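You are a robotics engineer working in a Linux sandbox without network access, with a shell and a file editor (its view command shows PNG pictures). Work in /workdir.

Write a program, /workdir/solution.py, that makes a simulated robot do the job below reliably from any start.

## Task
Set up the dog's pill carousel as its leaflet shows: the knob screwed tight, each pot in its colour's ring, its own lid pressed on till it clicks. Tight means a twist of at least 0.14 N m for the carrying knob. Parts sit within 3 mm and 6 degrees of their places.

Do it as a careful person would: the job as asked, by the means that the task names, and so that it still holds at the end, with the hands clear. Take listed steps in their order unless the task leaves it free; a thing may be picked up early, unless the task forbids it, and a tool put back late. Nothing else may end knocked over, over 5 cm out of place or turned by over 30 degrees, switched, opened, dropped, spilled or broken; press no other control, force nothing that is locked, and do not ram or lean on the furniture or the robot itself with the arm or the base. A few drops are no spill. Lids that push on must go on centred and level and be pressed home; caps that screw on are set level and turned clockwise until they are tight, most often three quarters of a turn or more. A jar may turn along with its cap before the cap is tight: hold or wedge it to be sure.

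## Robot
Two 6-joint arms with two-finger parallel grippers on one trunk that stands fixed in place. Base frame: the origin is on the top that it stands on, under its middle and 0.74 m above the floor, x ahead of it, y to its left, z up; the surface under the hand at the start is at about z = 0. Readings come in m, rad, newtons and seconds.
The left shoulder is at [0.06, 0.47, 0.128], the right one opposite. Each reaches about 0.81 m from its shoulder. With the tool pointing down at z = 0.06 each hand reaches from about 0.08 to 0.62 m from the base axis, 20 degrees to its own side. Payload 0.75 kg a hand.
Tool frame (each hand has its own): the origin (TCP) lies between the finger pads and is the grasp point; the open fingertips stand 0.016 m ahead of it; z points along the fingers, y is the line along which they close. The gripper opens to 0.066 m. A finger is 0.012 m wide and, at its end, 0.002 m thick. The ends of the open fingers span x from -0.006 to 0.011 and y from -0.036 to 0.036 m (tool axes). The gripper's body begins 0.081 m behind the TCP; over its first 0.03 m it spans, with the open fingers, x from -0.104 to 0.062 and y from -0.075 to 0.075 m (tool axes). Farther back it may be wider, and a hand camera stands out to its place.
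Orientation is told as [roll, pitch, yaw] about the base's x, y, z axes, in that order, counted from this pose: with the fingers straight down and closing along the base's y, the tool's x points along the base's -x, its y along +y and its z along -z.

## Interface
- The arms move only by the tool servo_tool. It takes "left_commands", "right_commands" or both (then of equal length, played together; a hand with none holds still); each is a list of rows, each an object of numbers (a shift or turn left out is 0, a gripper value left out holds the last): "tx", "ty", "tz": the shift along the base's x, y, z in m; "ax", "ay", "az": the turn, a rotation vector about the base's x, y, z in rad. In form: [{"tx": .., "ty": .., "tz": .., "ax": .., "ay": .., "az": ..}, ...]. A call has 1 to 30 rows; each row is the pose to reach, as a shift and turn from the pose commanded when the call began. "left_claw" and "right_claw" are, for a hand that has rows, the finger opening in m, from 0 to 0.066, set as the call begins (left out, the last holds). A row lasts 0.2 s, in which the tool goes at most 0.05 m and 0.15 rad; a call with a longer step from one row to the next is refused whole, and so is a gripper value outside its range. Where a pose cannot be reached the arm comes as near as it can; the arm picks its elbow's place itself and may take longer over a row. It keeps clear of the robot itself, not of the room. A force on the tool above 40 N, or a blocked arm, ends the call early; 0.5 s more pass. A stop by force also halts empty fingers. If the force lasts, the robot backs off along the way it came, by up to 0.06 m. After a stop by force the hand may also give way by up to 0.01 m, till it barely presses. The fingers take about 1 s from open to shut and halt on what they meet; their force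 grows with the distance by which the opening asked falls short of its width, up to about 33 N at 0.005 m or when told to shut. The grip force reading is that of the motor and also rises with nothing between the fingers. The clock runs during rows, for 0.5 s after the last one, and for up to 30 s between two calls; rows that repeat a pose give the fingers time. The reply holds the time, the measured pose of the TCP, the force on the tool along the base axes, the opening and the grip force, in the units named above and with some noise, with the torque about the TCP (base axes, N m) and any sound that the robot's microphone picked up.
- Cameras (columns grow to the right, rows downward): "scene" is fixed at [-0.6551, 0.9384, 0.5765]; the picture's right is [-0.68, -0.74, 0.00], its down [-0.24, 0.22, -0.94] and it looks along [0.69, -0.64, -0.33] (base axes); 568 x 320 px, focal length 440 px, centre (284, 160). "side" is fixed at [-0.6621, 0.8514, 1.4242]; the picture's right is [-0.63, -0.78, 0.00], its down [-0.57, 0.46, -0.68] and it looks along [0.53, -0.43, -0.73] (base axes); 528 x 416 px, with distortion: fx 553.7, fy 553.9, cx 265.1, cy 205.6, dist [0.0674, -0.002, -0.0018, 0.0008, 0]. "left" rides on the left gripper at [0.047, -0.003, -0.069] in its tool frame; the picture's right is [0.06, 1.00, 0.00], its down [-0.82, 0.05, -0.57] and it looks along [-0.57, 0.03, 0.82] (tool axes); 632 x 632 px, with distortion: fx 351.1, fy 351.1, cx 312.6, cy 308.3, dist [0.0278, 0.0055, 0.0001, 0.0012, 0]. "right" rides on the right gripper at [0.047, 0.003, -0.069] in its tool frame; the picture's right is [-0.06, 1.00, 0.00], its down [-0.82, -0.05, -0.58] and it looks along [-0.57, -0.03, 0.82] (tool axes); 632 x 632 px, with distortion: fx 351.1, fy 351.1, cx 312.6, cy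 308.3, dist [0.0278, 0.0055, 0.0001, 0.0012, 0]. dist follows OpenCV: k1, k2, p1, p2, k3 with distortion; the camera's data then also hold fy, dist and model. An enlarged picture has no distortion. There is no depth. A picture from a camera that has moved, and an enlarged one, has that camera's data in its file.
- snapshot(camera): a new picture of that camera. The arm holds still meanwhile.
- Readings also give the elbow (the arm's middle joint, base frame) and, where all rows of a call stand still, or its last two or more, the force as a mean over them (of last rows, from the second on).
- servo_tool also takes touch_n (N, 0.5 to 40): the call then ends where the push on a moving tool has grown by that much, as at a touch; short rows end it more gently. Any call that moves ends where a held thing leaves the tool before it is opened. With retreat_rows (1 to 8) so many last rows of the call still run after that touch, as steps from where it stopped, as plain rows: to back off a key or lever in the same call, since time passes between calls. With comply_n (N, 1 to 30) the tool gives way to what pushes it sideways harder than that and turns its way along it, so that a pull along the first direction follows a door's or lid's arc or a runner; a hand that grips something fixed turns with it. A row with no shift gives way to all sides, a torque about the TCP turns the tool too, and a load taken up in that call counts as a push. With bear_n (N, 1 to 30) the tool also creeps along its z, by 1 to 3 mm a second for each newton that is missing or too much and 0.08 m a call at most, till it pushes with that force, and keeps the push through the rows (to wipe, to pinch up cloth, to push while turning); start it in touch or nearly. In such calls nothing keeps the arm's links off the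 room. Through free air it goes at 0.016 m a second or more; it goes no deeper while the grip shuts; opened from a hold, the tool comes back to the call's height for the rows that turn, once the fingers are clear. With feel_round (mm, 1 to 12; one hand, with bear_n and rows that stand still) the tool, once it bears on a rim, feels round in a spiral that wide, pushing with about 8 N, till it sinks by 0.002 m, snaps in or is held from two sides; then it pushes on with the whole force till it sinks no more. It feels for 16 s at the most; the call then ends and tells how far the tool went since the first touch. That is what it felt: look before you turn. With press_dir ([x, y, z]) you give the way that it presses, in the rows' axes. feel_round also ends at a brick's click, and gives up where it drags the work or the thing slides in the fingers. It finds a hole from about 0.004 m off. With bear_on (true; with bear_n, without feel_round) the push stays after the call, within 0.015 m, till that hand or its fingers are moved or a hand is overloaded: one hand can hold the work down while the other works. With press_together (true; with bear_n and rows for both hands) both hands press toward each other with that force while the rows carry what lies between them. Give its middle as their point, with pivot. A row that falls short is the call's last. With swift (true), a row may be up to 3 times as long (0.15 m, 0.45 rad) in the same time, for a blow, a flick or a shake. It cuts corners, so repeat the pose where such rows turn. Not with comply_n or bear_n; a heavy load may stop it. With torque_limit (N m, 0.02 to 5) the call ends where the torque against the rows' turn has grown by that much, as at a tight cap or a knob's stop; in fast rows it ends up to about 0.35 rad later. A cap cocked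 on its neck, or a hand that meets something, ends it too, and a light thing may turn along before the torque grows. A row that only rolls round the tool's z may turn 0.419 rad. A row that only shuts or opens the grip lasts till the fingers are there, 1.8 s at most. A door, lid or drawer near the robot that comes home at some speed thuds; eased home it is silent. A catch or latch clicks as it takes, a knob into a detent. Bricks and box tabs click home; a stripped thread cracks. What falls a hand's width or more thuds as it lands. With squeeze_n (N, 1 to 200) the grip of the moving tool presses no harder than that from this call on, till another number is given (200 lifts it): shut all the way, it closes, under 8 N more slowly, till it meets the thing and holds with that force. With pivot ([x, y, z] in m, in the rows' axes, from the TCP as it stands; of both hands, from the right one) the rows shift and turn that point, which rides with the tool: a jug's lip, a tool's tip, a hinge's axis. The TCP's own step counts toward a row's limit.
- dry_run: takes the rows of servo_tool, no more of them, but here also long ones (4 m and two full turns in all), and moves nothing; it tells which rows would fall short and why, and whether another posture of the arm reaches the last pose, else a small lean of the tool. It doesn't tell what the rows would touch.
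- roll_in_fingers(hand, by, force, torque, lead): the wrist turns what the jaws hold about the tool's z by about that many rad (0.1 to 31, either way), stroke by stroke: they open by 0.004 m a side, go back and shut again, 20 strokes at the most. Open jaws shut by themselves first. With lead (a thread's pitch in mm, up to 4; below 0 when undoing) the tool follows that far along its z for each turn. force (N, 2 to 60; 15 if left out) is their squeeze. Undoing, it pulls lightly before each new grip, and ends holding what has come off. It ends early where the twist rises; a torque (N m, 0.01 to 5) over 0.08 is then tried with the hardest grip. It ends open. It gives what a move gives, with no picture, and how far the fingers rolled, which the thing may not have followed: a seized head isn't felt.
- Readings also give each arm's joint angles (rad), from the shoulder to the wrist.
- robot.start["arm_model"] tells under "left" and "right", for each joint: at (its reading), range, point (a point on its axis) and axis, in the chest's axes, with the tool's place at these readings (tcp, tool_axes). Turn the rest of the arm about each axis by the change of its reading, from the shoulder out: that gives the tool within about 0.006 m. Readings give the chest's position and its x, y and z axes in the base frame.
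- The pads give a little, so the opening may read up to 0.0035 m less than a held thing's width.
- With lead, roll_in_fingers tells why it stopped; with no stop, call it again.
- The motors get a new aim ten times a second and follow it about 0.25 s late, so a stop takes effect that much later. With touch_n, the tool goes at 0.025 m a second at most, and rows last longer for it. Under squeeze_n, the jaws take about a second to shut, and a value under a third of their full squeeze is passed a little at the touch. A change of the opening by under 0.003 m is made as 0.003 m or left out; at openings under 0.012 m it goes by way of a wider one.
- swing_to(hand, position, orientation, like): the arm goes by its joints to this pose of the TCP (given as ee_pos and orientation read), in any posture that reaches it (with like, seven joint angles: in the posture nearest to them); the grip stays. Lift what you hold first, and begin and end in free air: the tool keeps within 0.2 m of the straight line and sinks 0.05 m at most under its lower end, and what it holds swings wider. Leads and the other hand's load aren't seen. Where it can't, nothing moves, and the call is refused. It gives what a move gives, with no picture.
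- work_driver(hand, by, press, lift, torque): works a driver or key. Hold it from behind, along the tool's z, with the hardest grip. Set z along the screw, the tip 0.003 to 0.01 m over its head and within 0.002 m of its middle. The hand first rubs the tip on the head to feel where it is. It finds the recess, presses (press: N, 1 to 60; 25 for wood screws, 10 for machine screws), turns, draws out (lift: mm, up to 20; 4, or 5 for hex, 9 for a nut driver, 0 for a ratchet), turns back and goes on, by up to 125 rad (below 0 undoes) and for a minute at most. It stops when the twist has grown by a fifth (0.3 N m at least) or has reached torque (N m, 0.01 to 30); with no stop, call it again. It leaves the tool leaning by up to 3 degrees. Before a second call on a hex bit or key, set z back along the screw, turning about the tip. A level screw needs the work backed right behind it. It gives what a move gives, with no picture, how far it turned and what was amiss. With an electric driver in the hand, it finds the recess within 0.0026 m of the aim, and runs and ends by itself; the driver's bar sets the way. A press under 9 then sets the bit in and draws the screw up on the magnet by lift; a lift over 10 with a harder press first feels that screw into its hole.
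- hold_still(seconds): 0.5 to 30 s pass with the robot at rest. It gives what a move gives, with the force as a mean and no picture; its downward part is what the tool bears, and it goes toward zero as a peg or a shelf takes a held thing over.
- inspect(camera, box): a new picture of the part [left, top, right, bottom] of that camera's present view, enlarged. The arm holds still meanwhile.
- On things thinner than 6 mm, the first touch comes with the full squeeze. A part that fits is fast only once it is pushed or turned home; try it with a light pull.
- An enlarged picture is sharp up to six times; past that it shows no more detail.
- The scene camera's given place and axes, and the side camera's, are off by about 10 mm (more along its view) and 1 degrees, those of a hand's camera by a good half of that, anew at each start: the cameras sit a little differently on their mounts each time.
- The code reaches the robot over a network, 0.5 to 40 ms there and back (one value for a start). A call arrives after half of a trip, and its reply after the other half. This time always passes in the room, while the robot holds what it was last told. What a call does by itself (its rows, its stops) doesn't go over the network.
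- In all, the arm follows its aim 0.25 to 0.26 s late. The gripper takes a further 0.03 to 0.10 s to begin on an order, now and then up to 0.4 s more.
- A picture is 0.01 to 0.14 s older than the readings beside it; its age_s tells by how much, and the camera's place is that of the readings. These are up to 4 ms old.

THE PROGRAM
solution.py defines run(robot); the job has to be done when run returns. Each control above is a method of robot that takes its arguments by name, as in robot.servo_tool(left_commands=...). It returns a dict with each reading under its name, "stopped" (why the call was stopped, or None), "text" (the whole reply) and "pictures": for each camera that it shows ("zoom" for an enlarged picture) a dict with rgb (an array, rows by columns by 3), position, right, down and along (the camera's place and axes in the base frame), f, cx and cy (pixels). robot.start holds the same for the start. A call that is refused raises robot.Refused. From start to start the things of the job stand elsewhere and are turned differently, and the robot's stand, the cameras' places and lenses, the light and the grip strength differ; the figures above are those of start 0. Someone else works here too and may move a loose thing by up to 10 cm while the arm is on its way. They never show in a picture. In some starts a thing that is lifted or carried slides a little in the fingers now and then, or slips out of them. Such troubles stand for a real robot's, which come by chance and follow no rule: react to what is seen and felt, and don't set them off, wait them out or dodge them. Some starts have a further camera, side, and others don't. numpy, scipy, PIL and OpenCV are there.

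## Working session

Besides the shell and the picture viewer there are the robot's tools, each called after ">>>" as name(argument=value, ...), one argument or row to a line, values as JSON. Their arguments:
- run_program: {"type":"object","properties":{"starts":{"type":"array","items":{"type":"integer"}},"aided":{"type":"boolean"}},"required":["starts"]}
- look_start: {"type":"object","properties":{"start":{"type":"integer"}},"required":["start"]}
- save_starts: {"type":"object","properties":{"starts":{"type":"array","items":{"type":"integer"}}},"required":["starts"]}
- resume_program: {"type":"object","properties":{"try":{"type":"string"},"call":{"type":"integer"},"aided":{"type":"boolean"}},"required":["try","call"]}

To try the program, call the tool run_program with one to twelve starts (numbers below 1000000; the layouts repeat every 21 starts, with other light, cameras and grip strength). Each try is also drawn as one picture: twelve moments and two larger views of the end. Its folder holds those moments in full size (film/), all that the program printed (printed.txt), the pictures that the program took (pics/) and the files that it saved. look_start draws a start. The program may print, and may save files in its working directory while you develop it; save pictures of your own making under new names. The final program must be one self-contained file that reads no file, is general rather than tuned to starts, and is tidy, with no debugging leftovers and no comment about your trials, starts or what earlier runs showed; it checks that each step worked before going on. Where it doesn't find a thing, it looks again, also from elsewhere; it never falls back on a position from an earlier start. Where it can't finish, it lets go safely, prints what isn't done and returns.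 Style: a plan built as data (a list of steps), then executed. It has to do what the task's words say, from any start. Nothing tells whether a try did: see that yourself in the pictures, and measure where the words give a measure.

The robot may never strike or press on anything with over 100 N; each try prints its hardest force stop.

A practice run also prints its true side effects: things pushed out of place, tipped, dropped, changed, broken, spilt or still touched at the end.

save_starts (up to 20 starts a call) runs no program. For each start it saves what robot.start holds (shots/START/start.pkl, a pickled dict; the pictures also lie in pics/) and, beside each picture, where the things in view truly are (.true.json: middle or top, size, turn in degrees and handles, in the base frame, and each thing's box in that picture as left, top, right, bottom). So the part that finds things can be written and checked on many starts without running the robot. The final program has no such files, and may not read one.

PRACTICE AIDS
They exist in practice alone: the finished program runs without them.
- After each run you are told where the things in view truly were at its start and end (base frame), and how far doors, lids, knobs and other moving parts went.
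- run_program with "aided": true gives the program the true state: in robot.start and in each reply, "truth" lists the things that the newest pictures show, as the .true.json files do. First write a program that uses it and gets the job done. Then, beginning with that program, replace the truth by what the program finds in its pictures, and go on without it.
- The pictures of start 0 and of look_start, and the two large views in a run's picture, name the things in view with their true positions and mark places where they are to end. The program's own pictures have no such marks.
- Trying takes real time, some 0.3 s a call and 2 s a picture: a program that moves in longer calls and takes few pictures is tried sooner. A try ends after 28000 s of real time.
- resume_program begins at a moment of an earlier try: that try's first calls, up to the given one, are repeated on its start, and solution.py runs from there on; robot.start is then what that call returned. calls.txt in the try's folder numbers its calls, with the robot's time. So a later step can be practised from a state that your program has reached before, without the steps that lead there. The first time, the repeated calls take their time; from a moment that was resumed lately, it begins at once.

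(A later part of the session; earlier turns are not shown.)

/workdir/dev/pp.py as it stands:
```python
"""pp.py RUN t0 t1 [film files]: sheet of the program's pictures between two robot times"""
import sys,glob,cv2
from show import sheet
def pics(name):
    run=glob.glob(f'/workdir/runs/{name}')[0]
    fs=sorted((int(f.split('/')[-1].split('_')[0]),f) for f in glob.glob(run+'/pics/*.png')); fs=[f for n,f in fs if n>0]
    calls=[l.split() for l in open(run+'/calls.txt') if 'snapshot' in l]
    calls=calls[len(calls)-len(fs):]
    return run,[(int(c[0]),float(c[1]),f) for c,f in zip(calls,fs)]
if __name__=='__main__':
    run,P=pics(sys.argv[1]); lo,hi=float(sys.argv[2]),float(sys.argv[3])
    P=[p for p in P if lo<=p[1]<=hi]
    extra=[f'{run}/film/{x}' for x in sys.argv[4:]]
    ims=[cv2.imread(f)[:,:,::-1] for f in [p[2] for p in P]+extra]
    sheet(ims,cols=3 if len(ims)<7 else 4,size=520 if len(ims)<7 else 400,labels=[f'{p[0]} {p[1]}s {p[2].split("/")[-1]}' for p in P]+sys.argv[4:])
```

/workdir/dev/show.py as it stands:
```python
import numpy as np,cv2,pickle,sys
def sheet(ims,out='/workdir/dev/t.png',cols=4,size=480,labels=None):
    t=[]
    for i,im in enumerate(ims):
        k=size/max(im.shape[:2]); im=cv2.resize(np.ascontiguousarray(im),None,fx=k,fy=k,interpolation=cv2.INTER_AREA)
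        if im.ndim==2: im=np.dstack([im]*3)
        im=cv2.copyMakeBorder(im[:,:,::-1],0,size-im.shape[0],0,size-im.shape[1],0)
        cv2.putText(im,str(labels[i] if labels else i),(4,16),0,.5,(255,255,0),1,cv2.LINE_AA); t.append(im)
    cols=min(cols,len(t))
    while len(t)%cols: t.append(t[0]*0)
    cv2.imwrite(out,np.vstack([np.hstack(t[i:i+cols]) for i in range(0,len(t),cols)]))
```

>>> run_program(
  starts=[138,139,140,141,142,143,144,145,146,147,148,149],
)

```text
start 138: the program ran to its end; ended at 1843 s after 1058 calls; force stops 0; side effects: none; picture: runs/039_start138/film.png
truly, at the start (base frame, m): pill carousel base middle [0.283, -0.072, 0.016], turned -92.0 degrees; day pot middle [0.418, 0.314, 0.017], turned 180.0 degrees; day pot middle [0.221, 0.118, 0.017], turned 96.0 degrees; day pot middle [0.409, 0.088, 0.017], turned -167.0 degrees; day pot middle [0.453, 0.203, 0.017], turned 45.0 degrees; day pot middle [0.306, 0.081, 0.017], turned -173.0 degrees; day pot middle [0.265, 0.309, 0.017], turned -107.0 degrees; day pot middle [0.445, -0.091, 0.017], turned -139.0 degrees; day lid middle [0.406, -0.242, 0.006], turned -49.0 degrees; day lid middle [0.542, -0.308, 0.006], turned 50.0 degrees; day lid middle [0.486, -0.221, 0.006], turned 5.0 degrees; day lid middle [0.311, -0.328, 0.006], turned -112.0 degrees; day lid middle [0.491, 0.114, 0.006], turned -75.0 degrees; day lid middle [0.422, -0.392, 0.006], turned -27.0 degrees; day lid middle [0.38, -0.465, 0.006], turned 136.0 degrees; carrying knob middle [0.271, -0.43, 0.017], turned -43.0 degrees
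truly, at the end (base frame, m): pill carousel base middle [0.28, -0.08, 0.016], turned -95.0 degrees; day pot middle [0.341, -0.085, 0.037], turned -162.0 degrees; day pot middle [0.314, -0.131, 0.037], turned 8.0 degrees; day pot middle [0.261, -0.138, 0.037], turned 139.0 degrees; day pot middle [0.224, -0.102, 0.037], turned -72.0 degrees; day pot middle [0.228, -0.049, 0.037], turned -157.0 degrees; day pot middle [0.272, -0.019, 0.037], turned -155.0 degrees; day pot middle [0.323, -0.036, 0.037], turned 36.0 degrees; day lid middle [0.341, -0.085, 0.051], turned 26.0 degrees; day lid middle [0.314, -0.131, 0.051], turned 96.0 degrees; day lid middle [0.261, -0.138, 0.051], turned -49.0 degrees; day lid middle [0.224, -0.102, 0.051], turned 174.0 degrees; day lid middle [0.228, -0.049, 0.051], turned -68.0 degrees; day lid middle [0.272, -0.019, 0.051], turned -60.0 degrees; day lid middle [0.323, -0.036, 0.051], turned -65.0 degrees; carrying knob middle [0.427, -0.108, 0.016], turned -79.0 degrees
screw the knob tight: the right arm was stopped: stopped in row 5 (right hand): the held thing left the tool; the commanded pose is now the measured one
screw the knob tight: the knob is not on its stud
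screw the knob tight: the knob is not to be seen
screw the knob tight: the knob is not to be seen
screw the knob tight: there is no good grip on the knob
screw the knob tight: the knob is not where it was
screw the knob tight: the knob is not where it was
screw the knob tight: the knob is not where it was
screw the knob tight: the knob is not where it was
screw the knob tight: the knob is not where it was
screw the knob tight: the knob is not where it was
screw the knob tight: the knob is not where it was
screw the knob tight: the knob is not where it was
screw the knob tight: the knob is not where it was
seat the orange pot: the orange pot does not go in
seat the orange pot: something is in the way of the orange pot
Not done: screw the knob tight

start 139: the program ran to its end; ended at 1356 s after 797 calls; force stops 0; side effects: none; picture: runs/039_start139/film.png
truly, at the start (base frame, m): pill carousel base middle [0.2, -0.12, 0.016], turned -91.0 degrees; day pot middle [0.352, 0.049, 0.017], turned -21.0 degrees; day pot middle [0.326, 0.134, 0.017], turned 154.0 degrees; day pot middle [0.154, 0.112, 0.017], turned -23.0 degrees; day pot middle [0.24, 0.171, 0.017], turned 50.0 degrees; day pot middle [0.21, 0.045, 0.017], turned 82.0 degrees; day pot middle [0.019, 0.153, 0.017], turned -47.0 degrees; day pot middle [0.384, -0.107, 0.017], turned -155.0 degrees; day lid middle [0.385, -0.281, 0.006], turned 114.0 degrees; day lid middle [0.129, -0.584, 0.006], turned -61.0 degrees; day lid middle [0.244, -0.343, 0.006], turned -171.0 degrees; day lid middle [0.305, -0.487, 0.006], turned 66.0 degrees; day lid middle [0.401, -0.405, 0.006], turned 179.0 degrees; day lid middle [0.309, -0.401, 0.006], turned 82.0 degrees; day lid middle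 [0.163, -0.358, 0.006], turned -88.0 degrees; carrying knob middle [0.214, -0.444, 0.017], turned -114.0 degrees
truly, at the end (base frame, m): pill carousel base middle [0.2, -0.121, 0.016], turned -91.0 degrees; day pot middle [0.261, -0.122, 0.037], turned 69.0 degrees; day pot middle [0.238, -0.17, 0.037], turned -173.0 degrees; day pot middle [0.186, -0.181, 0.037], turned -13.0 degrees; day pot middle [0.145, -0.148, 0.037], turned 37.0 degrees; day pot middle [0.146, -0.095, 0.037], turned -8.0 degrees; day pot middle [0.187, -0.061, 0.037], turned -68.0 degrees; day pot middle [0.239, -0.075, 0.037], turned -23.0 degrees; day lid middle [0.261, -0.122, 0.051], turned 123.0 degrees; day lid middle [0.238, -0.17, 0.051], turned 108.0 degrees; day lid middle [0.186, -0.181, 0.051], turned -151.0 degrees; day lid middle [0.145, -0.148, 0.051], turned 66.0 degrees; day lid middle [0.146, -0.095, 0.051], turned 178.0 degrees; day lid middle [0.187, -0.061, 0.051], turned -28.0 degrees; day lid middle [0.239, -0.075, 0.051], turned 71.0 degrees; carrying knob middle [0.2, -0.121, 0.06], turned -57.0 degrees
screw the knob tight: the right arm was stopped: stopped in row 4 (right hand): the held thing left the tool; the commanded pose is now the measured one
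The pill carousel is set up.

start 140: the program ran to its end; ended at 1417 s after 807 calls; force stops 0; side effects: none; picture: runs/039_start140/film.png
truly, at the start (base frame, m): pill carousel base middle [0.182, -0.095, 0.016], turned -98.0 degrees; day pot middle [0.186, 0.173, 0.017], turned -72.0 degrees; day pot middle [-0.103, 0.175, 0.017], turned 172.0 degrees; day pot middle [0.108, 0.194, 0.017], turned -157.0 degrees; day pot middle [0.444, 0.191, 0.017], turned -70.0 degrees; day pot middle [-0.094, 0.078, 0.017], turned 14.0 degrees; day pot middle [0.363, 0.216, 0.017], turned -89.0 degrees; day pot middle [0.1, 0.072, 0.017], turned -90.0 degrees; day lid middle [0.352, -0.115, 0.006], turned -138.0 degrees; day lid middle [0.21, -0.279, 0.006], turned -91.0 degrees; day lid middle [0.038, -0.317, 0.006], turned -73.0 degrees; day lid middle [0.003, -0.169, 0.006], turned -110.0 degrees; day lid middle [0.317, -0.4, 0.006], turned -43.0 degrees; day lid middle [0.186, 0.076, 0.006], turned 130.0 degrees; day lid middle [0.229, -0.441, 0.006], turned -162.0 degrees; carrying knob middle [0.33, -0.316, 0.017], turned -148.0 degrees
truly, at the end (base frame, m): pill carousel base middle [0.182, -0.097, 0.016], turned -98.0 degrees; day pot middle [0.242, -0.105, 0.037], turned 30.0 degrees; day pot middle [0.213, -0.15, 0.037], turned -86.0 degrees; day pot middle [0.16, -0.155, 0.037], turned -143.0 degrees; day pot middle [0.124, -0.116, 0.037], turned 62.0 degrees; day pot middle [0.131, -0.063, 0.037], turned -134.0 degrees; day pot middle [0.176, -0.036, 0.037], turned -158.0 degrees; day pot middle [0.226, -0.055, 0.037], turned -158.0 degrees; day lid middle [0.242, -0.105, 0.051], turned -74.0 degrees; day lid middle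 [0.213, -0.15, 0.051], turned -49.0 degrees; day lid middle [0.16, -0.155, 0.051], turned -140.0 degrees; day lid middle [0.124, -0.116, 0.051], turned 174.0 degrees; day lid middle [0.131, -0.063, 0.051], turned -69.0 degrees; day lid middle [0.176, -0.036, 0.051], turned 140.0 degrees; day lid middle [0.226, -0.055, 0.051], turned 170.0 degrees; carrying knob middle [0.182, -0.097, 0.06], turned 103.0 degrees
The pill carousel is set up.

start 141: the program ran to its end; ended at 1289 s after 736 calls; force stops 0; side effects: none; picture: runs/039_start141/film.png
truly, at the start (base frame, m): pill carousel base middle [0.341, -0.046, 0.016], turned -90.0 degrees; day pot middle [0.353, 0.119, 0.017], turned -139.0 degrees; day pot middle [0.53, 0.186, 0.017], turned -72.0 degrees; day pot middle [0.249, 0.191, 0.017], turned 157.0 degrees; day pot middle [0.506, 0.077, 0.017], turned -163.0 degrees; day pot middle [0.162, -0.138, 0.017], turned -100.0 degrees; day pot middle [0.442, 0.189, 0.017], turned 19.0 degrees; day pot middle [0.317, 0.234, 0.017], turned -110.0 degrees; day lid middle [0.346, -0.335, 0.006], turned -14.0 degrees; day lid middle [0.326, -0.265, 0.006], turned -80.0 degrees; day lid middle [0.212, -0.433, 0.006], turned -79.0 degrees; day lid middle [0.169, -0.234, 0.006], turned -125.0 degrees; day lid middle [0.515, -0.285, 0.006], turned 80.0 degrees; day lid middle [0.112, -0.309, 0.006], turned 31.0 degrees; day lid middle [0.473, -0.48, 0.006], turned 135.0 degrees; carrying knob middle [0.415, -0.213, 0.017], turned 148.0 degrees
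truly, at the end (base frame, m): pill carousel base middle [0.34, -0.048, 0.016], turned -90.0 degrees; day pot middle [0.402, -0.048, 0.037], turned -92.0 degrees; day pot middle [0.378, -0.095, 0.037], turned -121.0 degrees; day pot middle [0.326, -0.107, 0.037], turned 116.0 degrees; day pot middle [0.285, -0.074, 0.037], turned -134.0 degrees; day pot middle [0.285, -0.02, 0.037], turned 170.0 degrees; day pot middle [0.327, 0.012, 0.037], turned -32.0 degrees; day pot middle [0.379, 0.0, 0.037], turned 149.0 degrees; day lid middle [0.402, -0.048, 0.051], turned 85.0 degrees; day lid middle [0.378, -0.095, 0.051], turned -21.0 degrees; day lid middle [0.326, -0.107, 0.051], turned -49.0 degrees; day lid middle [0.285, -0.074, 0.051], turned 165.0 degrees; day lid middle [0.285, -0.02, 0.051], turned 100.0 degrees; day lid middle [0.327, 0.012, 0.051], turned -138.0 degrees; day lid middle [0.379, 0.0, 0.051], turned -17.0 degrees; carrying knob middle [0.34, -0.048, 0.06], turned -63.0 degrees
The pill carousel is set up.

start 142: the program ran to its end; ended at 1479 s after 837 calls; force stops 0; side effects: none; picture: runs/039_start142/film.png
truly, at the start (base frame, m): pill carousel base middle [0.378, -0.073, 0.016], turned 102.0 degrees; day pot middle [0.482, 0.184, 0.017], turned 14.0 degrees; day pot middle [0.236, 0.181, 0.017], turned 73.0 degrees; day pot middle [0.302, 0.113, 0.017], turned -39.0 degrees; day pot middle [0.148, 0.1, 0.017], turned 122.0 degrees; day pot middle [0.382, 0.284, 0.017], turned 25.0 degrees; day pot middle [0.246, 0.308, 0.017], turned 152.0 degrees; day pot middle [0.385, 0.162, 0.017], turned 40.0 degrees; day lid middle [0.475, -0.347, 0.006], turned 73.0 degrees; day lid middle [0.338, -0.304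, 0.006], turned -17.0 degrees; day lid middle [0.125, -0.106, 0.006], turned 41.0 degrees; day lid middle [0.493, -0.416, 0.006], turned -162.0 degrees; day lid middle [0.125, -0.192, 0.006], turned -65.0 degrees; day lid middle [0.12, -0.297, 0.006], turned 134.0 degrees; day lid middle [0.366, -0.519, 0.006], turned -119.0 degrees; carrying knob middle [0.198, -0.398, 0.016], turned 94.0 degrees
truly, at the end (base frame, m): pill carousel base middle [0.377, -0.074, 0.016], turned 101.0 degrees; day pot middle [0.317, -0.086, 0.037], turned -83.0 degrees; day pot middle [0.331, -0.034, 0.037], turned 82.0 degrees; day pot middle [0.379, -0.013, 0.037], turned -50.0 degrees; day pot middle [0.426, -0.038, 0.037], turned 68.0 degrees; day pot middle [0.436, -0.09, 0.037], turned 26.0 degrees; day pot middle [0.402, -0.13, 0.037], turned 156.0 degrees; day pot middle [0.349, -0.128, 0.037], turned -30.0 degrees; day lid middle [0.317, -0.086, 0.051], turned 4.0 degrees; day lid middle [0.331, -0.034, 0.051], turned -109.0 degrees; day lid middle [0.379, -0.013, 0.051], turned -149.0 degrees; day lid middle [0.426, -0.038, 0.051], turned 20.0 degrees; day lid middle [0.436, -0.09, 0.051], turned 46.0 degrees; day lid middle [0.402, -0.13, 0.051], turned 15.0 degrees; day lid middle [0.349, -0.128, 0.051], turned -66.0 degrees; carrying knob middle [0.377, -0.074, 0.06], turned -24.0 degrees
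screw the knob tight: the knob is not where it was
screw the knob tight: the right arm has no clear way
The pill carousel is set up.

start 143: the program ran to its end; ended at 1291 s after 746 calls; force stops 0; side effects: none; picture: runs/039_start143/film.png
truly, at the start (base frame, m): pill carousel base middle [0.252, -0.083, 0.016], turned -84.0 degrees; day pot middle [0.121, 0.248, 0.017], turned -142.0 degrees; day pot middle [0.338, 0.167, 0.017], turned 33.0 degrees; day pot middle [0.313, 0.244, 0.017], turned -43.0 degrees; day pot middle [0.32, 0.097, 0.017], turned 43.0 degrees; day pot middle [0.4, 0.076, 0.017], turned 68.0 degrees; day pot middle [0.2, 0.088, 0.017], turned -59.0 degrees; day pot middle [0.195, 0.24, 0.017], turned 59.0 degrees; day lid middle [0.386, -0.365, 0.006], turned -145.0 degrees; day lid middle [0.24, -0.397, 0.006], turned 174.0 degrees; day lid middle [0.007, -0.245, 0.006], turned -133.0 degrees; day lid middle [0.416, -0.534, 0.006], turned 113.0 degrees; day lid middle [0.413, -0.156, 0.006], turned 100.0 degrees; day lid middle [0.304, -0.368, 0.006], turned -175.0 degrees; day lid middle [0.261, -0.515, 0.006], turned -171.0 degrees; carrying knob middle [0.344, -0.276, 0.017], turned 138.0 degrees
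truly, at the end (base frame, m): pill carousel base middle [0.252, -0.082, 0.016], turned -84.0 degrees; day pot middle [0.312, -0.076, 0.037], turned 11.0 degrees; day pot middle [0.295, -0.126, 0.037], turned 134.0 degrees; day pot middle [0.245, -0.143, 0.037], turned -9.0 degrees; day pot middle [0.2, -0.114, 0.037], turned 100.0 degrees; day pot middle [0.194, -0.061, 0.037], turned 104.0 degrees; day pot middle [0.232, -0.024, 0.037], turned -73.0 degrees; day pot middle [0.285, -0.031, 0.037], turned -15.0 degrees; day lid middle [0.312, -0.076, 0.051], turned 0.0 degrees; day lid middle [0.295, -0.126, 0.051], turned -100.0 degrees; day lid middle [0.245, -0.143, 0.051], turned -177.0 degrees; day lid middle [0.2, -0.114, 0.051], turned 129.0 degrees; day lid middle [0.194, -0.061, 0.051], turned 46.0 degrees; day lid middle [0.232, -0.024, 0.051], turned 71.0 degrees; day lid middle [0.285, -0.031, 0.051], turned 47.0 degrees; carrying knob middle [0.252, -0.082, 0.06], turned 20.0 degrees
The pill carousel is set up.

start 144: the program ran to its end; ended at 1459 s after 833 calls; force stops 0; side effects: none; picture: runs/039_start144/film.png
truly, at the start (base frame, m): pill carousel base middle [0.443, -0.054, 0.016], turned 91.0 degrees; day pot middle [0.249, 0.136, 0.017], turned -116.0 degrees; day pot middle [0.2, -0.087, 0.017], turned 15.0 degrees; day pot middle [0.129, 0.019, 0.017], turned 69.0 degrees; day pot middle [0.354, 0.241, 0.017], turned 22.0 degrees; day pot middle [0.493, 0.154, 0.017], turned 161.0 degrees; day pot middle [0.212, 0.23, 0.017], turned 172.0 degrees; day pot middle [0.431, 0.101, 0.017], turned 168.0 degrees; day lid middle [0.146, -0.217, 0.006], turned -166.0 degrees; day lid middle [0.369, -0.355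, 0.006], turned 140.0 degrees; day lid middle [0.451, -0.414, 0.006], turned 90.0 degrees; day lid middle [0.276, -0.033, 0.006], turned -66.0 degrees; day lid middle [0.497, -0.319, 0.006], turned -6.0 degrees; day lid middle [0.269, -0.286, 0.006], turned 83.0 degrees; day lid middle [0.262, -0.415, 0.006], turned -31.0 degrees; carrying knob middle [0.496, -0.235, 0.017], turned 149.0 degrees
truly, at the end (base frame, m): pill carousel base middle [0.423, -0.076, 0.016], turned 90.0 degrees; day pot middle [0.362, -0.076, 0.037], turned 159.0 degrees; day pot middle [0.385, -0.029, 0.037], turned -84.0 degrees; day pot middle [0.437, -0.017, 0.037], turned -134.0 degrees; day pot middle [0.478, -0.05, 0.037], turned 92.0 degrees; day pot middle [0.478, -0.102, 0.037], turned -169.0 degrees; day pot middle [0.437, -0.135, 0.037], turned 151.0 degrees; day pot middle [0.385, -0.124, 0.037], turned 119.0 degrees; day lid middle [0.362, -0.076, 0.051], turned 106.0 degrees; day lid middle [0.385, -0.029, 0.051], turned 50.0 degrees; day lid middle [0.437, -0.017, 0.051], turned -39.0 degrees; day lid middle [0.478, -0.05, 0.051], turned -11.0 degrees; day lid middle [0.478, -0.102, 0.051], turned 135.0 degrees; day lid middle [0.437, -0.135, 0.051], turned 174.0 degrees; day lid middle [0.385, -0.124, 0.051], turned -22.0 degrees; carrying knob middle [0.423, -0.076, 0.06], turned -34.0 degrees
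seat the red pot: the red pot is not where it was
The pill carousel is set up.

start 145: the program ran to its end; ended at 1472 s after 783 calls; force stops 0; side effects: none; picture: runs/039_start145/film.png
truly, at the start (base frame, m): pill carousel base middle [0.174, -0.022, 0.016], turned -87.0 degrees; day pot middle [0.332, 0.1, 0.017], turned -124.0 degrees; day pot middle [-0.028, 0.322, 0.017], turned -29.0 degrees; day pot middle [0.24, 0.262, 0.017], turned -165.0 degrees; day pot middle [0.018, 0.121, 0.017], turned -46.0 degrees; day pot middle [-0.026, 0.202, 0.017], turned 6.0 degrees; day pot middle [0.12, 0.245, 0.017], turned 77.0 degrees; day pot middle [0.184, 0.19, 0.017], turned -79.0 degrees; day lid middle [0.222, -0.405, 0.006], turned -125.0 degrees; day lid middle [0.205, -0.241, 0.006], turned -8.0 degrees; day lid middle [0.188, -0.334, 0.006], turned 92.0 degrees; day lid middle [0.089, -0.237, 0.006], turned 134.0 degrees; day lid middle [0.349, -0.038, 0.006], turned -71.0 degrees; day lid middle [0.011, -0.317, 0.006], turned -121.0 degrees; day lid middle [0.305, -0.225, 0.006], turned 6.0 degrees; carrying knob middle [0.371, -0.361, 0.017], turned 52.0 degrees
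truly, at the end (base frame, m): pill carousel base middle [0.174, -0.022, 0.016], turned -87.0 degrees; day pot middle [0.235, -0.018, 0.037], turned 149.0 degrees; day pot middle [0.215, -0.068, 0.037], turned -136.0 degrees; day pot middle [0.164, -0.082, 0.037], turned -51.0 degrees; day pot middle [0.12, -0.051, 0.037], turned 131.0 degrees; day pot middle [0.117, 0.002, 0.037], turned 89.0 degrees; day pot middle [0.157, 0.037, 0.037], turned 71.0 degrees; day pot middle [0.208, 0.028, 0.037], turned -146.0 degrees; day lid middle [0.235, -0.018, 0.051], turned 155.0 degrees; day lid middle [0.215, -0.068, 0.051], turned 35.0 degrees; day lid middle [0.164, -0.082, 0.051], turned -124.0 degrees; day lid middle [0.12, -0.051, 0.051], turned 58.0 degrees; day lid middle [0.117, 0.002, 0.051], turned -158.0 degrees; day lid middle [0.157, 0.037, 0.051], turned 52.0 degrees; day lid middle [0.208, 0.028, 0.051], turned 168.0 degrees; carrying knob middle [0.174, -0.022, 0.06], turned 158.0 degrees
seat the green pot: the green pot is not where it was
The pill carousel is set up.

start 146: the program ran to its end; ended at 1434 s after 800 calls; force stops 0; side effects: none; picture: runs/039_start146/film.png
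truly, at the start (base frame, m): pill carousel base middle [0.43, -0.061, 0.016], turned -78.0 degrees; day pot middle [0.31, 0.183, 0.017], turned -85.0 degrees; day pot middle [0.268, 0.369, 0.017], turned -38.0 degrees; day pot middle [0.184, 0.175, 0.017], turned -36.0 degrees; day pot middle [0.468, 0.217, 0.017], turned 9.0 degrees; day pot middle [0.247, 0.085, 0.017], turned 81.0 degrees; day pot middle [0.401, 0.257, 0.017], turned 119.0 degrees; day pot middle [0.516, 0.122, 0.017], turned -54.0 degrees; day lid middle [0.318, -0.332, 0.006], turned -144.0 degrees; day lid middle [0.382, -0.248, 0.006], turned 80.0 degrees; day lid middle [0.166, -0.315, 0.006], turned 18.0 degrees; day lid middle [0.206, -0.444, 0.006], turned 180.0 degrees; day lid middle [0.246, -0.137, 0.006], turned -3.0 degrees; day lid middle [0.303, -0.251, 0.006], turned -121.0 degrees; day lid middle [0.475, -0.234, 0.006], turned -84.0 degrees; carrying knob middle [0.354, -0.494, 0.017], turned -40.0 degrees
truly, at the end (base frame, m): pill carousel base middle [0.425, -0.062, 0.016], turned -79.0 degrees; day pot middle [0.485, -0.049, 0.037], turned 15.0 degrees; day pot middle [0.472, -0.101, 0.037], turned -49.0 degrees; day pot middle [0.424, -0.123, 0.037], turned -33.0 degrees; day pot middle [0.376, -0.099, 0.037], turned -54.0 degrees; day pot middle [0.366, -0.047, 0.037], turned 4.0 degrees; day pot middle [0.4, -0.005, 0.037], turned 102.0 degrees; day pot middle [0.453, -0.007, 0.037], turned -107.0 degrees; day lid middle [0.485, -0.049, 0.051], turned 0.0 degrees; day lid middle [0.472, -0.101, 0.051], turned 153.0 degrees; day lid middle [0.424, -0.123, 0.051], turned 169.0 degrees; day lid middle [0.376, -0.099, 0.051], turned -176.0 degrees; day lid middle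 [0.366, -0.047, 0.051], turned -50.0 degrees; day lid middle [0.4, -0.005, 0.051], turned 108.0 degrees; day lid middle [0.453, -0.007, 0.051], turned 68.0 degrees; carrying knob middle [0.425, -0.062, 0.06], turned -68.0 degrees
The pill carousel is set up.

start 147: the program ran to its end; ended at 1236 s after 719 calls; force stops 0; side effects: none; picture: runs/039_start147/film.png
truly, at the start (base frame, m): pill carousel base middle [0.252, -0.151, 0.016], turned -93.0 degrees; day pot middle [0.236, 0.285, 0.017], turned 14.0 degrees; day pot middle [0.263, 0.2, 0.017], turned -167.0 degrees; day pot middle [0.032, 0.223, 0.017], turned 60.0 degrees; day pot middle [0.407, -0.103, 0.017], turned -164.0 degrees; day pot middle [0.259, 0.044, 0.017], turned 150.0 degrees; day pot middle [0.438, -0.019, 0.017], turned -23.0 degrees; day pot middle [0.164, 0.183, 0.017], turned 11.0 degrees; day lid middle [0.181, -0.355, 0.006], turned 73.0 degrees; day lid middle [0.427, -0.189, 0.006], turned 170.0 degrees; day lid middle [0.06, -0.212, 0.006], turned -166.0 degrees; day lid middle [0.373, -0.481, 0.006], turned 68.0 degrees; day lid middle [0.34, -0.397, 0.006], turned 53.0 degrees; day lid middle [0.204, -0.512, 0.006], turned -53.0 degrees; day lid middle [0.251, -0.378, 0.006], turned -178.0 degrees; carrying knob middle [0.54, -0.395, 0.017], turned -124.0 degrees
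truly, at the end (base frame, m): pill carousel base middle [0.252, -0.151, 0.016], turned -93.0 degrees; day pot middle [0.313, -0.154, 0.037], turned 62.0 degrees; day pot middle [0.288, -0.2, 0.037], turned -176.0 degrees; day pot middle [0.236, -0.21, 0.037], turned 58.0 degrees; day pot middle [0.196, -0.175, 0.037], turned -167.0 degrees; day pot middle [0.198, -0.123, 0.037], turned 56.0 degrees; day pot middle [0.242, -0.091, 0.037], turned -137.0 degrees; day pot middle [0.292, -0.105, 0.037], turned 158.0 degrees; day lid middle [0.313, -0.154, 0.051], turned -170.0 degrees; day lid middle [0.288, -0.2, 0.051], turned -141.0 degrees; day lid middle [0.236, -0.21, 0.051], turned 151.0 degrees; day lid middle [0.196, -0.175, 0.051], turned 65.0 degrees; day lid middle [0.198, -0.123, 0.051], turned 40.0 degrees; day lid middle [0.242, -0.091, 0.051], turned -137.0 degrees; day lid middle [0.292, -0.105, 0.051], turned 0.0 degrees; carrying knob middle [0.252, -0.151, 0.06], turned -43.0 degrees
The pill carousel is set up.

start 148: the program ran to its end; ended at 1233 s after 721 calls; force stops 0; side effects: none; picture: runs/039_start148/film.png
truly, at the start (base frame, m): pill carousel base middle [0.235, -0.142, 0.016], turned 104.0 degrees; day pot middle [0.392, 0.124, 0.017], turned 34.0 degrees; day pot middle [0.476, -0.13, 0.017], turned -72.0 degrees; day pot middle [0.18, 0.1, 0.017], turned 56.0 degrees; day pot middle [0.257, 0.054, 0.017], turned -180.0 degrees; day pot middle [0.415, -0.263, 0.017], turned 26.0 degrees; day pot middle [0.323, 0.243, 0.017], turned 128.0 degrees; day pot middle [0.308, 0.115, 0.017], turned 123.0 degrees; day lid middle [0.041, -0.32, 0.006], turned 164.0 degrees; day lid middle [0.525, -0.493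, 0.006], turned 19.0 degrees; day lid middle [0.432, -0.504, 0.006], turned -145.0 degrees; day lid middle [0.27, -0.428, 0.006], turned -90.0 degrees; day lid middle [0.488, -0.401, 0.006], turned -132.0 degrees; day lid middle [0.336, -0.345, 0.006], turned -52.0 degrees; day lid middle [0.323, -0.596, 0.006], turned 176.0 degrees; carrying knob middle [0.214, -0.328, 0.017], turned -52.0 degrees
truly, at the end (base frame, m): pill carousel base middle [0.235, -0.142, 0.016], turned 104.0 degrees; day pot middle [0.175, -0.157, 0.037], turned -71.0 degrees; day pot middle [0.186, -0.105, 0.037], turned 112.0 degrees; day pot middle [0.234, -0.081, 0.037], turned 32.0 degrees; day pot middle [0.281, -0.103, 0.037], turned -153.0 degrees; day pot middle [0.295, -0.155, 0.037], turned 149.0 degrees; day pot middle [0.263, -0.197, 0.037], turned 112.0 degrees; day pot middle [0.209, -0.198, 0.037], turned 68.0 degrees; day lid middle [0.175, -0.157, 0.051], turned 58.0 degrees; day lid middle [0.186, -0.105, 0.051], turned -38.0 degrees; day lid middle [0.234, -0.081, 0.051], turned 89.0 degrees; day lid middle [0.281, -0.103, 0.051], turned 92.0 degrees; day lid middle [0.295, -0.155, 0.051], turned 2.0 degrees; day lid middle [0.263, -0.197, 0.051], turned 21.0 degrees; day lid middle [0.209, -0.198, 0.051], turned -110.0 degrees; carrying knob middle [0.235, -0.142, 0.06], turned -176.0 degrees
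The pill carousel is set up.

start 149: the program ran to its end; ended at 1288 s after 732 calls; force stops 0; side effects: none; picture: runs/039_start149/film.png
truly, at the start (base frame, m): pill carousel base middle [0.318, -0.156, 0.016], turned 89.0 degrees; day pot middle [0.401, 0.061, 0.017], turned -178.0 degrees; day pot middle [0.243, 0.018, 0.017], turned 36.0 degrees; day pot middle [0.397, 0.125, 0.017], turned 102.0 degrees; day pot middle [0.332, 0.013, 0.017], turned -122.0 degrees; day pot middle [0.374, -0.326, 0.017], turned -153.0 degrees; day pot middle [0.166, 0.108, 0.017], turned 87.0 degrees; day pot middle [0.074, -0.109, 0.017], turned -78.0 degrees; day lid middle [0.273, -0.422, 0.006], turned 23.0 degrees; day lid middle [0.444, -0.497, 0.006], turned 46.0 degrees; day lid middle [0.493, -0.125, 0.006], turned -162.0 degrees; day lid middle [0.439, -0.394, 0.006], turned -99.0 degrees; day lid middle [0.319, -0.548, 0.006], turned -25.0 degrees; day lid middle [0.354, -0.393, 0.006], turned -5.0 degrees; carrying knob middle [0.203, -0.437, 0.017], turned -95.0 degrees; succulent middle [0.685, 0.43, 0.053], turned 20.0 degrees
truly, at the end (base frame, m): pill carousel base middle [0.317, -0.157, 0.016], turned 87.0 degrees; day pot middle [0.256, -0.155, 0.037], turned 81.0 degrees; day pot middle [0.281, -0.108, 0.037], turned -76.0 degrees; day pot middle [0.334, -0.099, 0.037], turned -66.0 degrees; day pot middle [0.373, -0.134, 0.037], turned 24.0 degrees; day pot middle [0.371, -0.187, 0.037], turned -33.0 degrees; day pot middle [0.328, -0.218, 0.037], turned 84.0 degrees; day pot middle [0.277, -0.203, 0.037], turned -130.0 degrees; day lid middle [0.256, -0.155, 0.051], turned -9.0 degrees; day lid middle [0.281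, -0.108, 0.051], turned -26.0 degrees; day lid middle [0.334, -0.099, 0.051], turned -5.0 degrees; day lid middle [0.373, -0.134, 0.051], turned 71.0 degrees; day lid middle [0.371, -0.187, 0.051], turned 123.0 degrees; day lid middle [0.328, -0.218, 0.051], turned 102.0 degrees; day lid middle [0.277, -0.203, 0.051], turned 12.0 degrees; carrying knob middle [0.317, -0.157, 0.06], turned -20.0 degrees
The pill carousel is set up.
```

```bash
cd /workdir/dev; cp ../solution.py solution_039_final.py; python - <<'E'
import pp
run,P=pp.pics('039_start138')
print([(c,round(t),f.split('_')[-1][:1]) for c,t,f in P if 150<t<1000])
E
```

```text
[(56, 152, 'r'), (59, 159, 'r'), (61, 164, 'r'), (63, 171, 'r'), (65, 174, 'r'), (67, 177, 'r'), (69, 180, 'r'), (71, 184, 'r'), (73, 187, 'r'), (76, 194, 'l'), (78, 197, 'l'), (80, 200, 'l'), (82, 203, 'l'), (84, 206, 'l'), (86, 209, 'l'), (90, 220, 'r'), (93, 223, 'r'), (98, 231, 'r'), (100, 232, 'r'), (106, 242, 'r'), (108, 245, 'r'), (111, 254, 'r'), (114, 257, 'r'), (117, 261, 'r'), (119, 262, 'r'), (121, 269, 'r'), (128, 282, 'r'), (131, 285, 'r'), (134, 289, 'r'), (136, 290, 'r'), (138, 294, 'r'), (140, 296, 'r'), (150, 311, 'r'), (158, 324, 'r'), (207, 389, 'r'), (209, 390, 'r'), (219, 405, 'r'), (221, 406, 'r'), (223, 412, 'r'), (225, 417, 'r'), (227, 423, 'r'), (229, 428, 'r'), (231, 431, 'r'), (233, 435, 'r'), (235, 440, 'r'), (237, 444, 'r'), (240, 453, 'l'), (242, 456, 'l'), (244, 459, 'l'), (246, 462, 'l'), (248, 467, 'l'), (250, 470, 'l'), (255, 481, 'r'), (257, 483, 'r'), (259, 489, 'r'), (262, 498, 'r'), (264, 503, 'r'), (266, 508, 'r'), (268, 511, 'r'), (270, 516, 'r'), (272, 520, 'r'), (274, 525, 'r'), (277, 534, 'l'), (279, 536, 'l'), (281, 540, 'l'), (283, 544, 'l'), (285, 547, 'l'), (287, 550, 'l'), (292, 562, 'r'),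 (294, 563, 'r'), (296, 570, 'r'), (299, 578, 'r'), (301, 583, 'r'), (303, 587, 'r'), (307, 594, 'r'), (309, 597, 'r'), (312, 602, 'r'), (317, 609, 'r'), (319, 613, 'r'), (321, 618, 'r'), (324, 625, 'r'), (329, 633, 'r'), (331, 636, 'r'), (334, 642, 'r'), (339, 650, 'r'), (341, 654, 'r'), (343, 659, 'r'), (346, 667, 'r'), (351, 675, 'r'), (353, 678, 'r'), (356, 686, 'r'), (361, 694, 'r'), (363, 697, 'r'), (365, 702, 'r'), (369, 712, 'r'), (374, 720, 'r'), (376, 723, 'r'), (379, 732, 'r'), (384, 739, 'r'), (386, 742, 'r'), (389, 749, 'r'), (394, 757, 'r'), (396, 760, 'r'), (399, 765, 'r'), (404, 774, 'r'), (407, 782, 'l'), (410, 785, 'l'), (418, 800, 'l'), (420, 801, 'l'), (422, 804, 'l'), (424, 806, 'l'), (436, 824, 'l'), (439, 832, 'r'), (442, 835, 'r'), (445, 839, 'r'), (447, 841, 'r'), (450, 849, 'r'), (452, 850, 'r'), (463, 866, 'r'), (468, 880, 'l'), (471, 883, 'l'), (475, 889, 'l'), (477, 891, 'l'), (479, 895, 'l'), (488, 914, 'r'), (491, 917, 'r'), (494, 921, 'r'), (496, 922, 'r'), (498, 926, 'r'), (500, 928, 'r'), (510, 943, 'r'), (513, 953, 'l'), (516, 957, 'l'), (519, 961, 'l'), (521, 962, 'l'), (523, 964, 'l'), (533, 985, 'r'), (536, 988, 'r'), (539, 992, 'r'), (541, 994, 'r'), (543, 996, 'r'), (545, 998, 'r')]
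```

View /workdir/runs/039_start138/film.png

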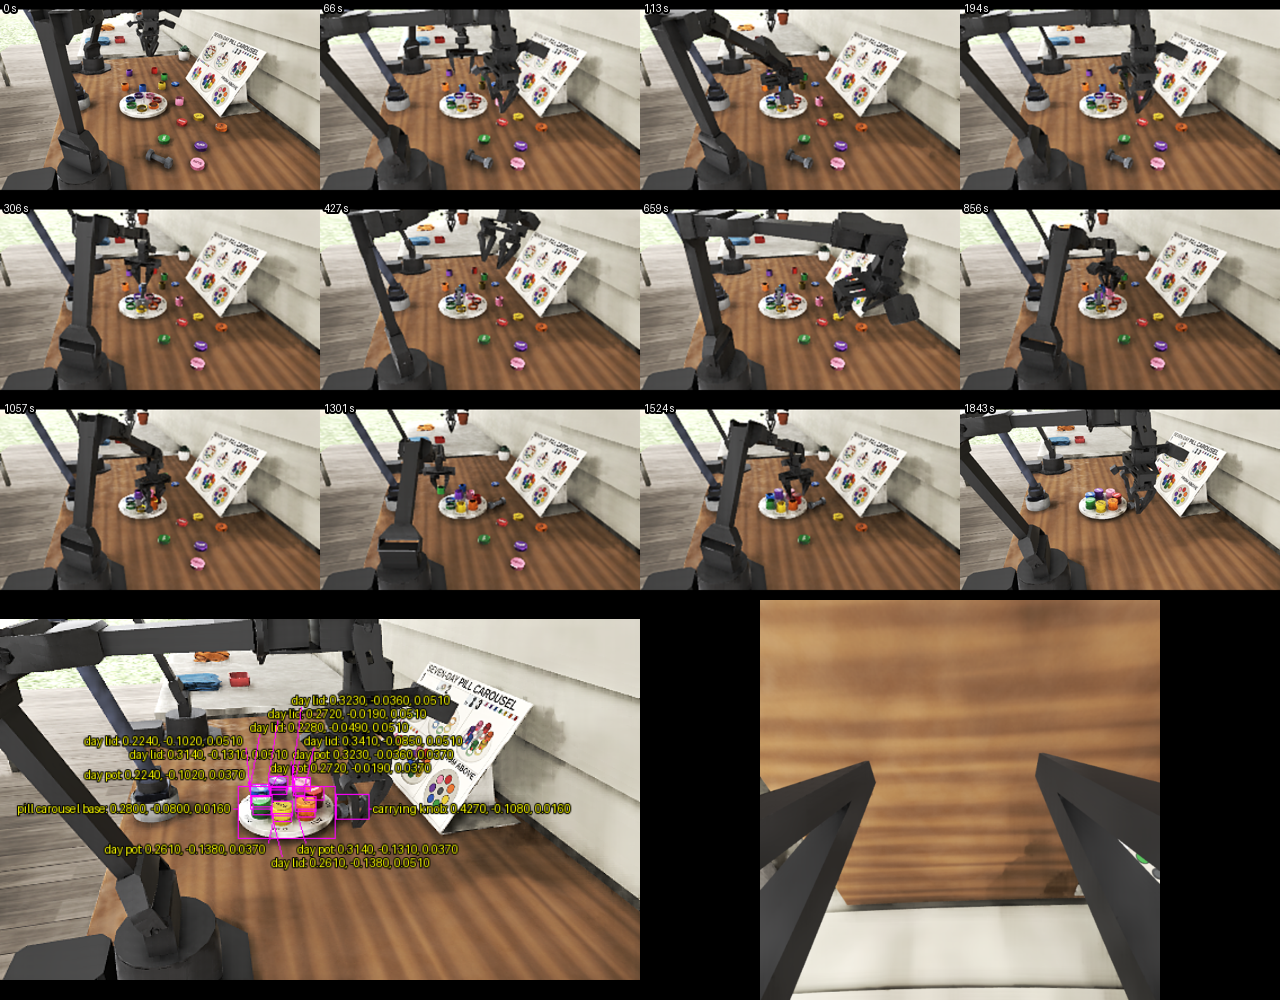

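```bash
cd /workdir/dev; python pp.py 039_start138 284 424; sed -n '136,222p' ../runs/039_start138/calls.txt | awk '{printf "%s:%s:%s ", $1,$2,substr($4,1,5)}'
```

```text
136:290.3:snaps 137:294.4:servo 138:294.4:snaps 139:296.2:servo 140:296.2:snaps 141:298.2:servo 142:300.1:servo 143:302.0:servo 144:304.0:servo 145:305.9:servo 146:307.4:servo 147:308.6:servo 148:309.7:servo 149:310.7:servo 150:310.7:snaps 151:314.0:servo 152:316.4:servo 153:318.7:servo 154:320.6:servo 155:322.0:servo 156:323.1:servo 157:324.1:servo 158:324.1:snaps 159:326.2:servo 160:328.4:servo 161:329.7:servo 162:330.9:servo 163:332.0:servo 164:336.0:servo 165:336.9:servo 166:337.9:servo 167:338.8:servo 168:339.7:servo 169:340.7:servo 170:341.6:servo 171:342.8:servo 172:343.7:servo 173:344.7:servo 174:345.6:servo 175:346.5:servo 176:347.5:servo 177:348.4:servo 178:349.3:servo 179:350.2:servo 180:351.1:servo 181:352.1:servo 182:353.0:servo 183:354.0:servo 184:354.9:servo 185:355.8:servo 186:356.7:servo 187:357.6:servo 188:358.6:servo 189:359.5:servo 190:360.4:servo 191:361.4:servo 192:362.5:servo 193:363.4:servo 194:364.3:servo 195:365.3:servo 196:366.2:servo 197:367.1:servo 198:368.1:servo 199:369.6:servo 200:370.4:swing 201:371.3:servo 202:373.0:servo 203:375.2:servo 204:376.7:servo 205:383.3:servo 206:389.2:servo 207:389.2:snaps 208:390.4:servo 209:390.4:snaps 210:392.7:servo 211:394.6:servo 212:396.8:servo 213:398.7:servo 214:399.4:swing 215:400.2:swing 216:401.7:servo 217:403.8:servo 218:405.2:servo 219:405.2:snaps 220:406.4:servo 221:406.4:snaps 222:411.7:servo 
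```

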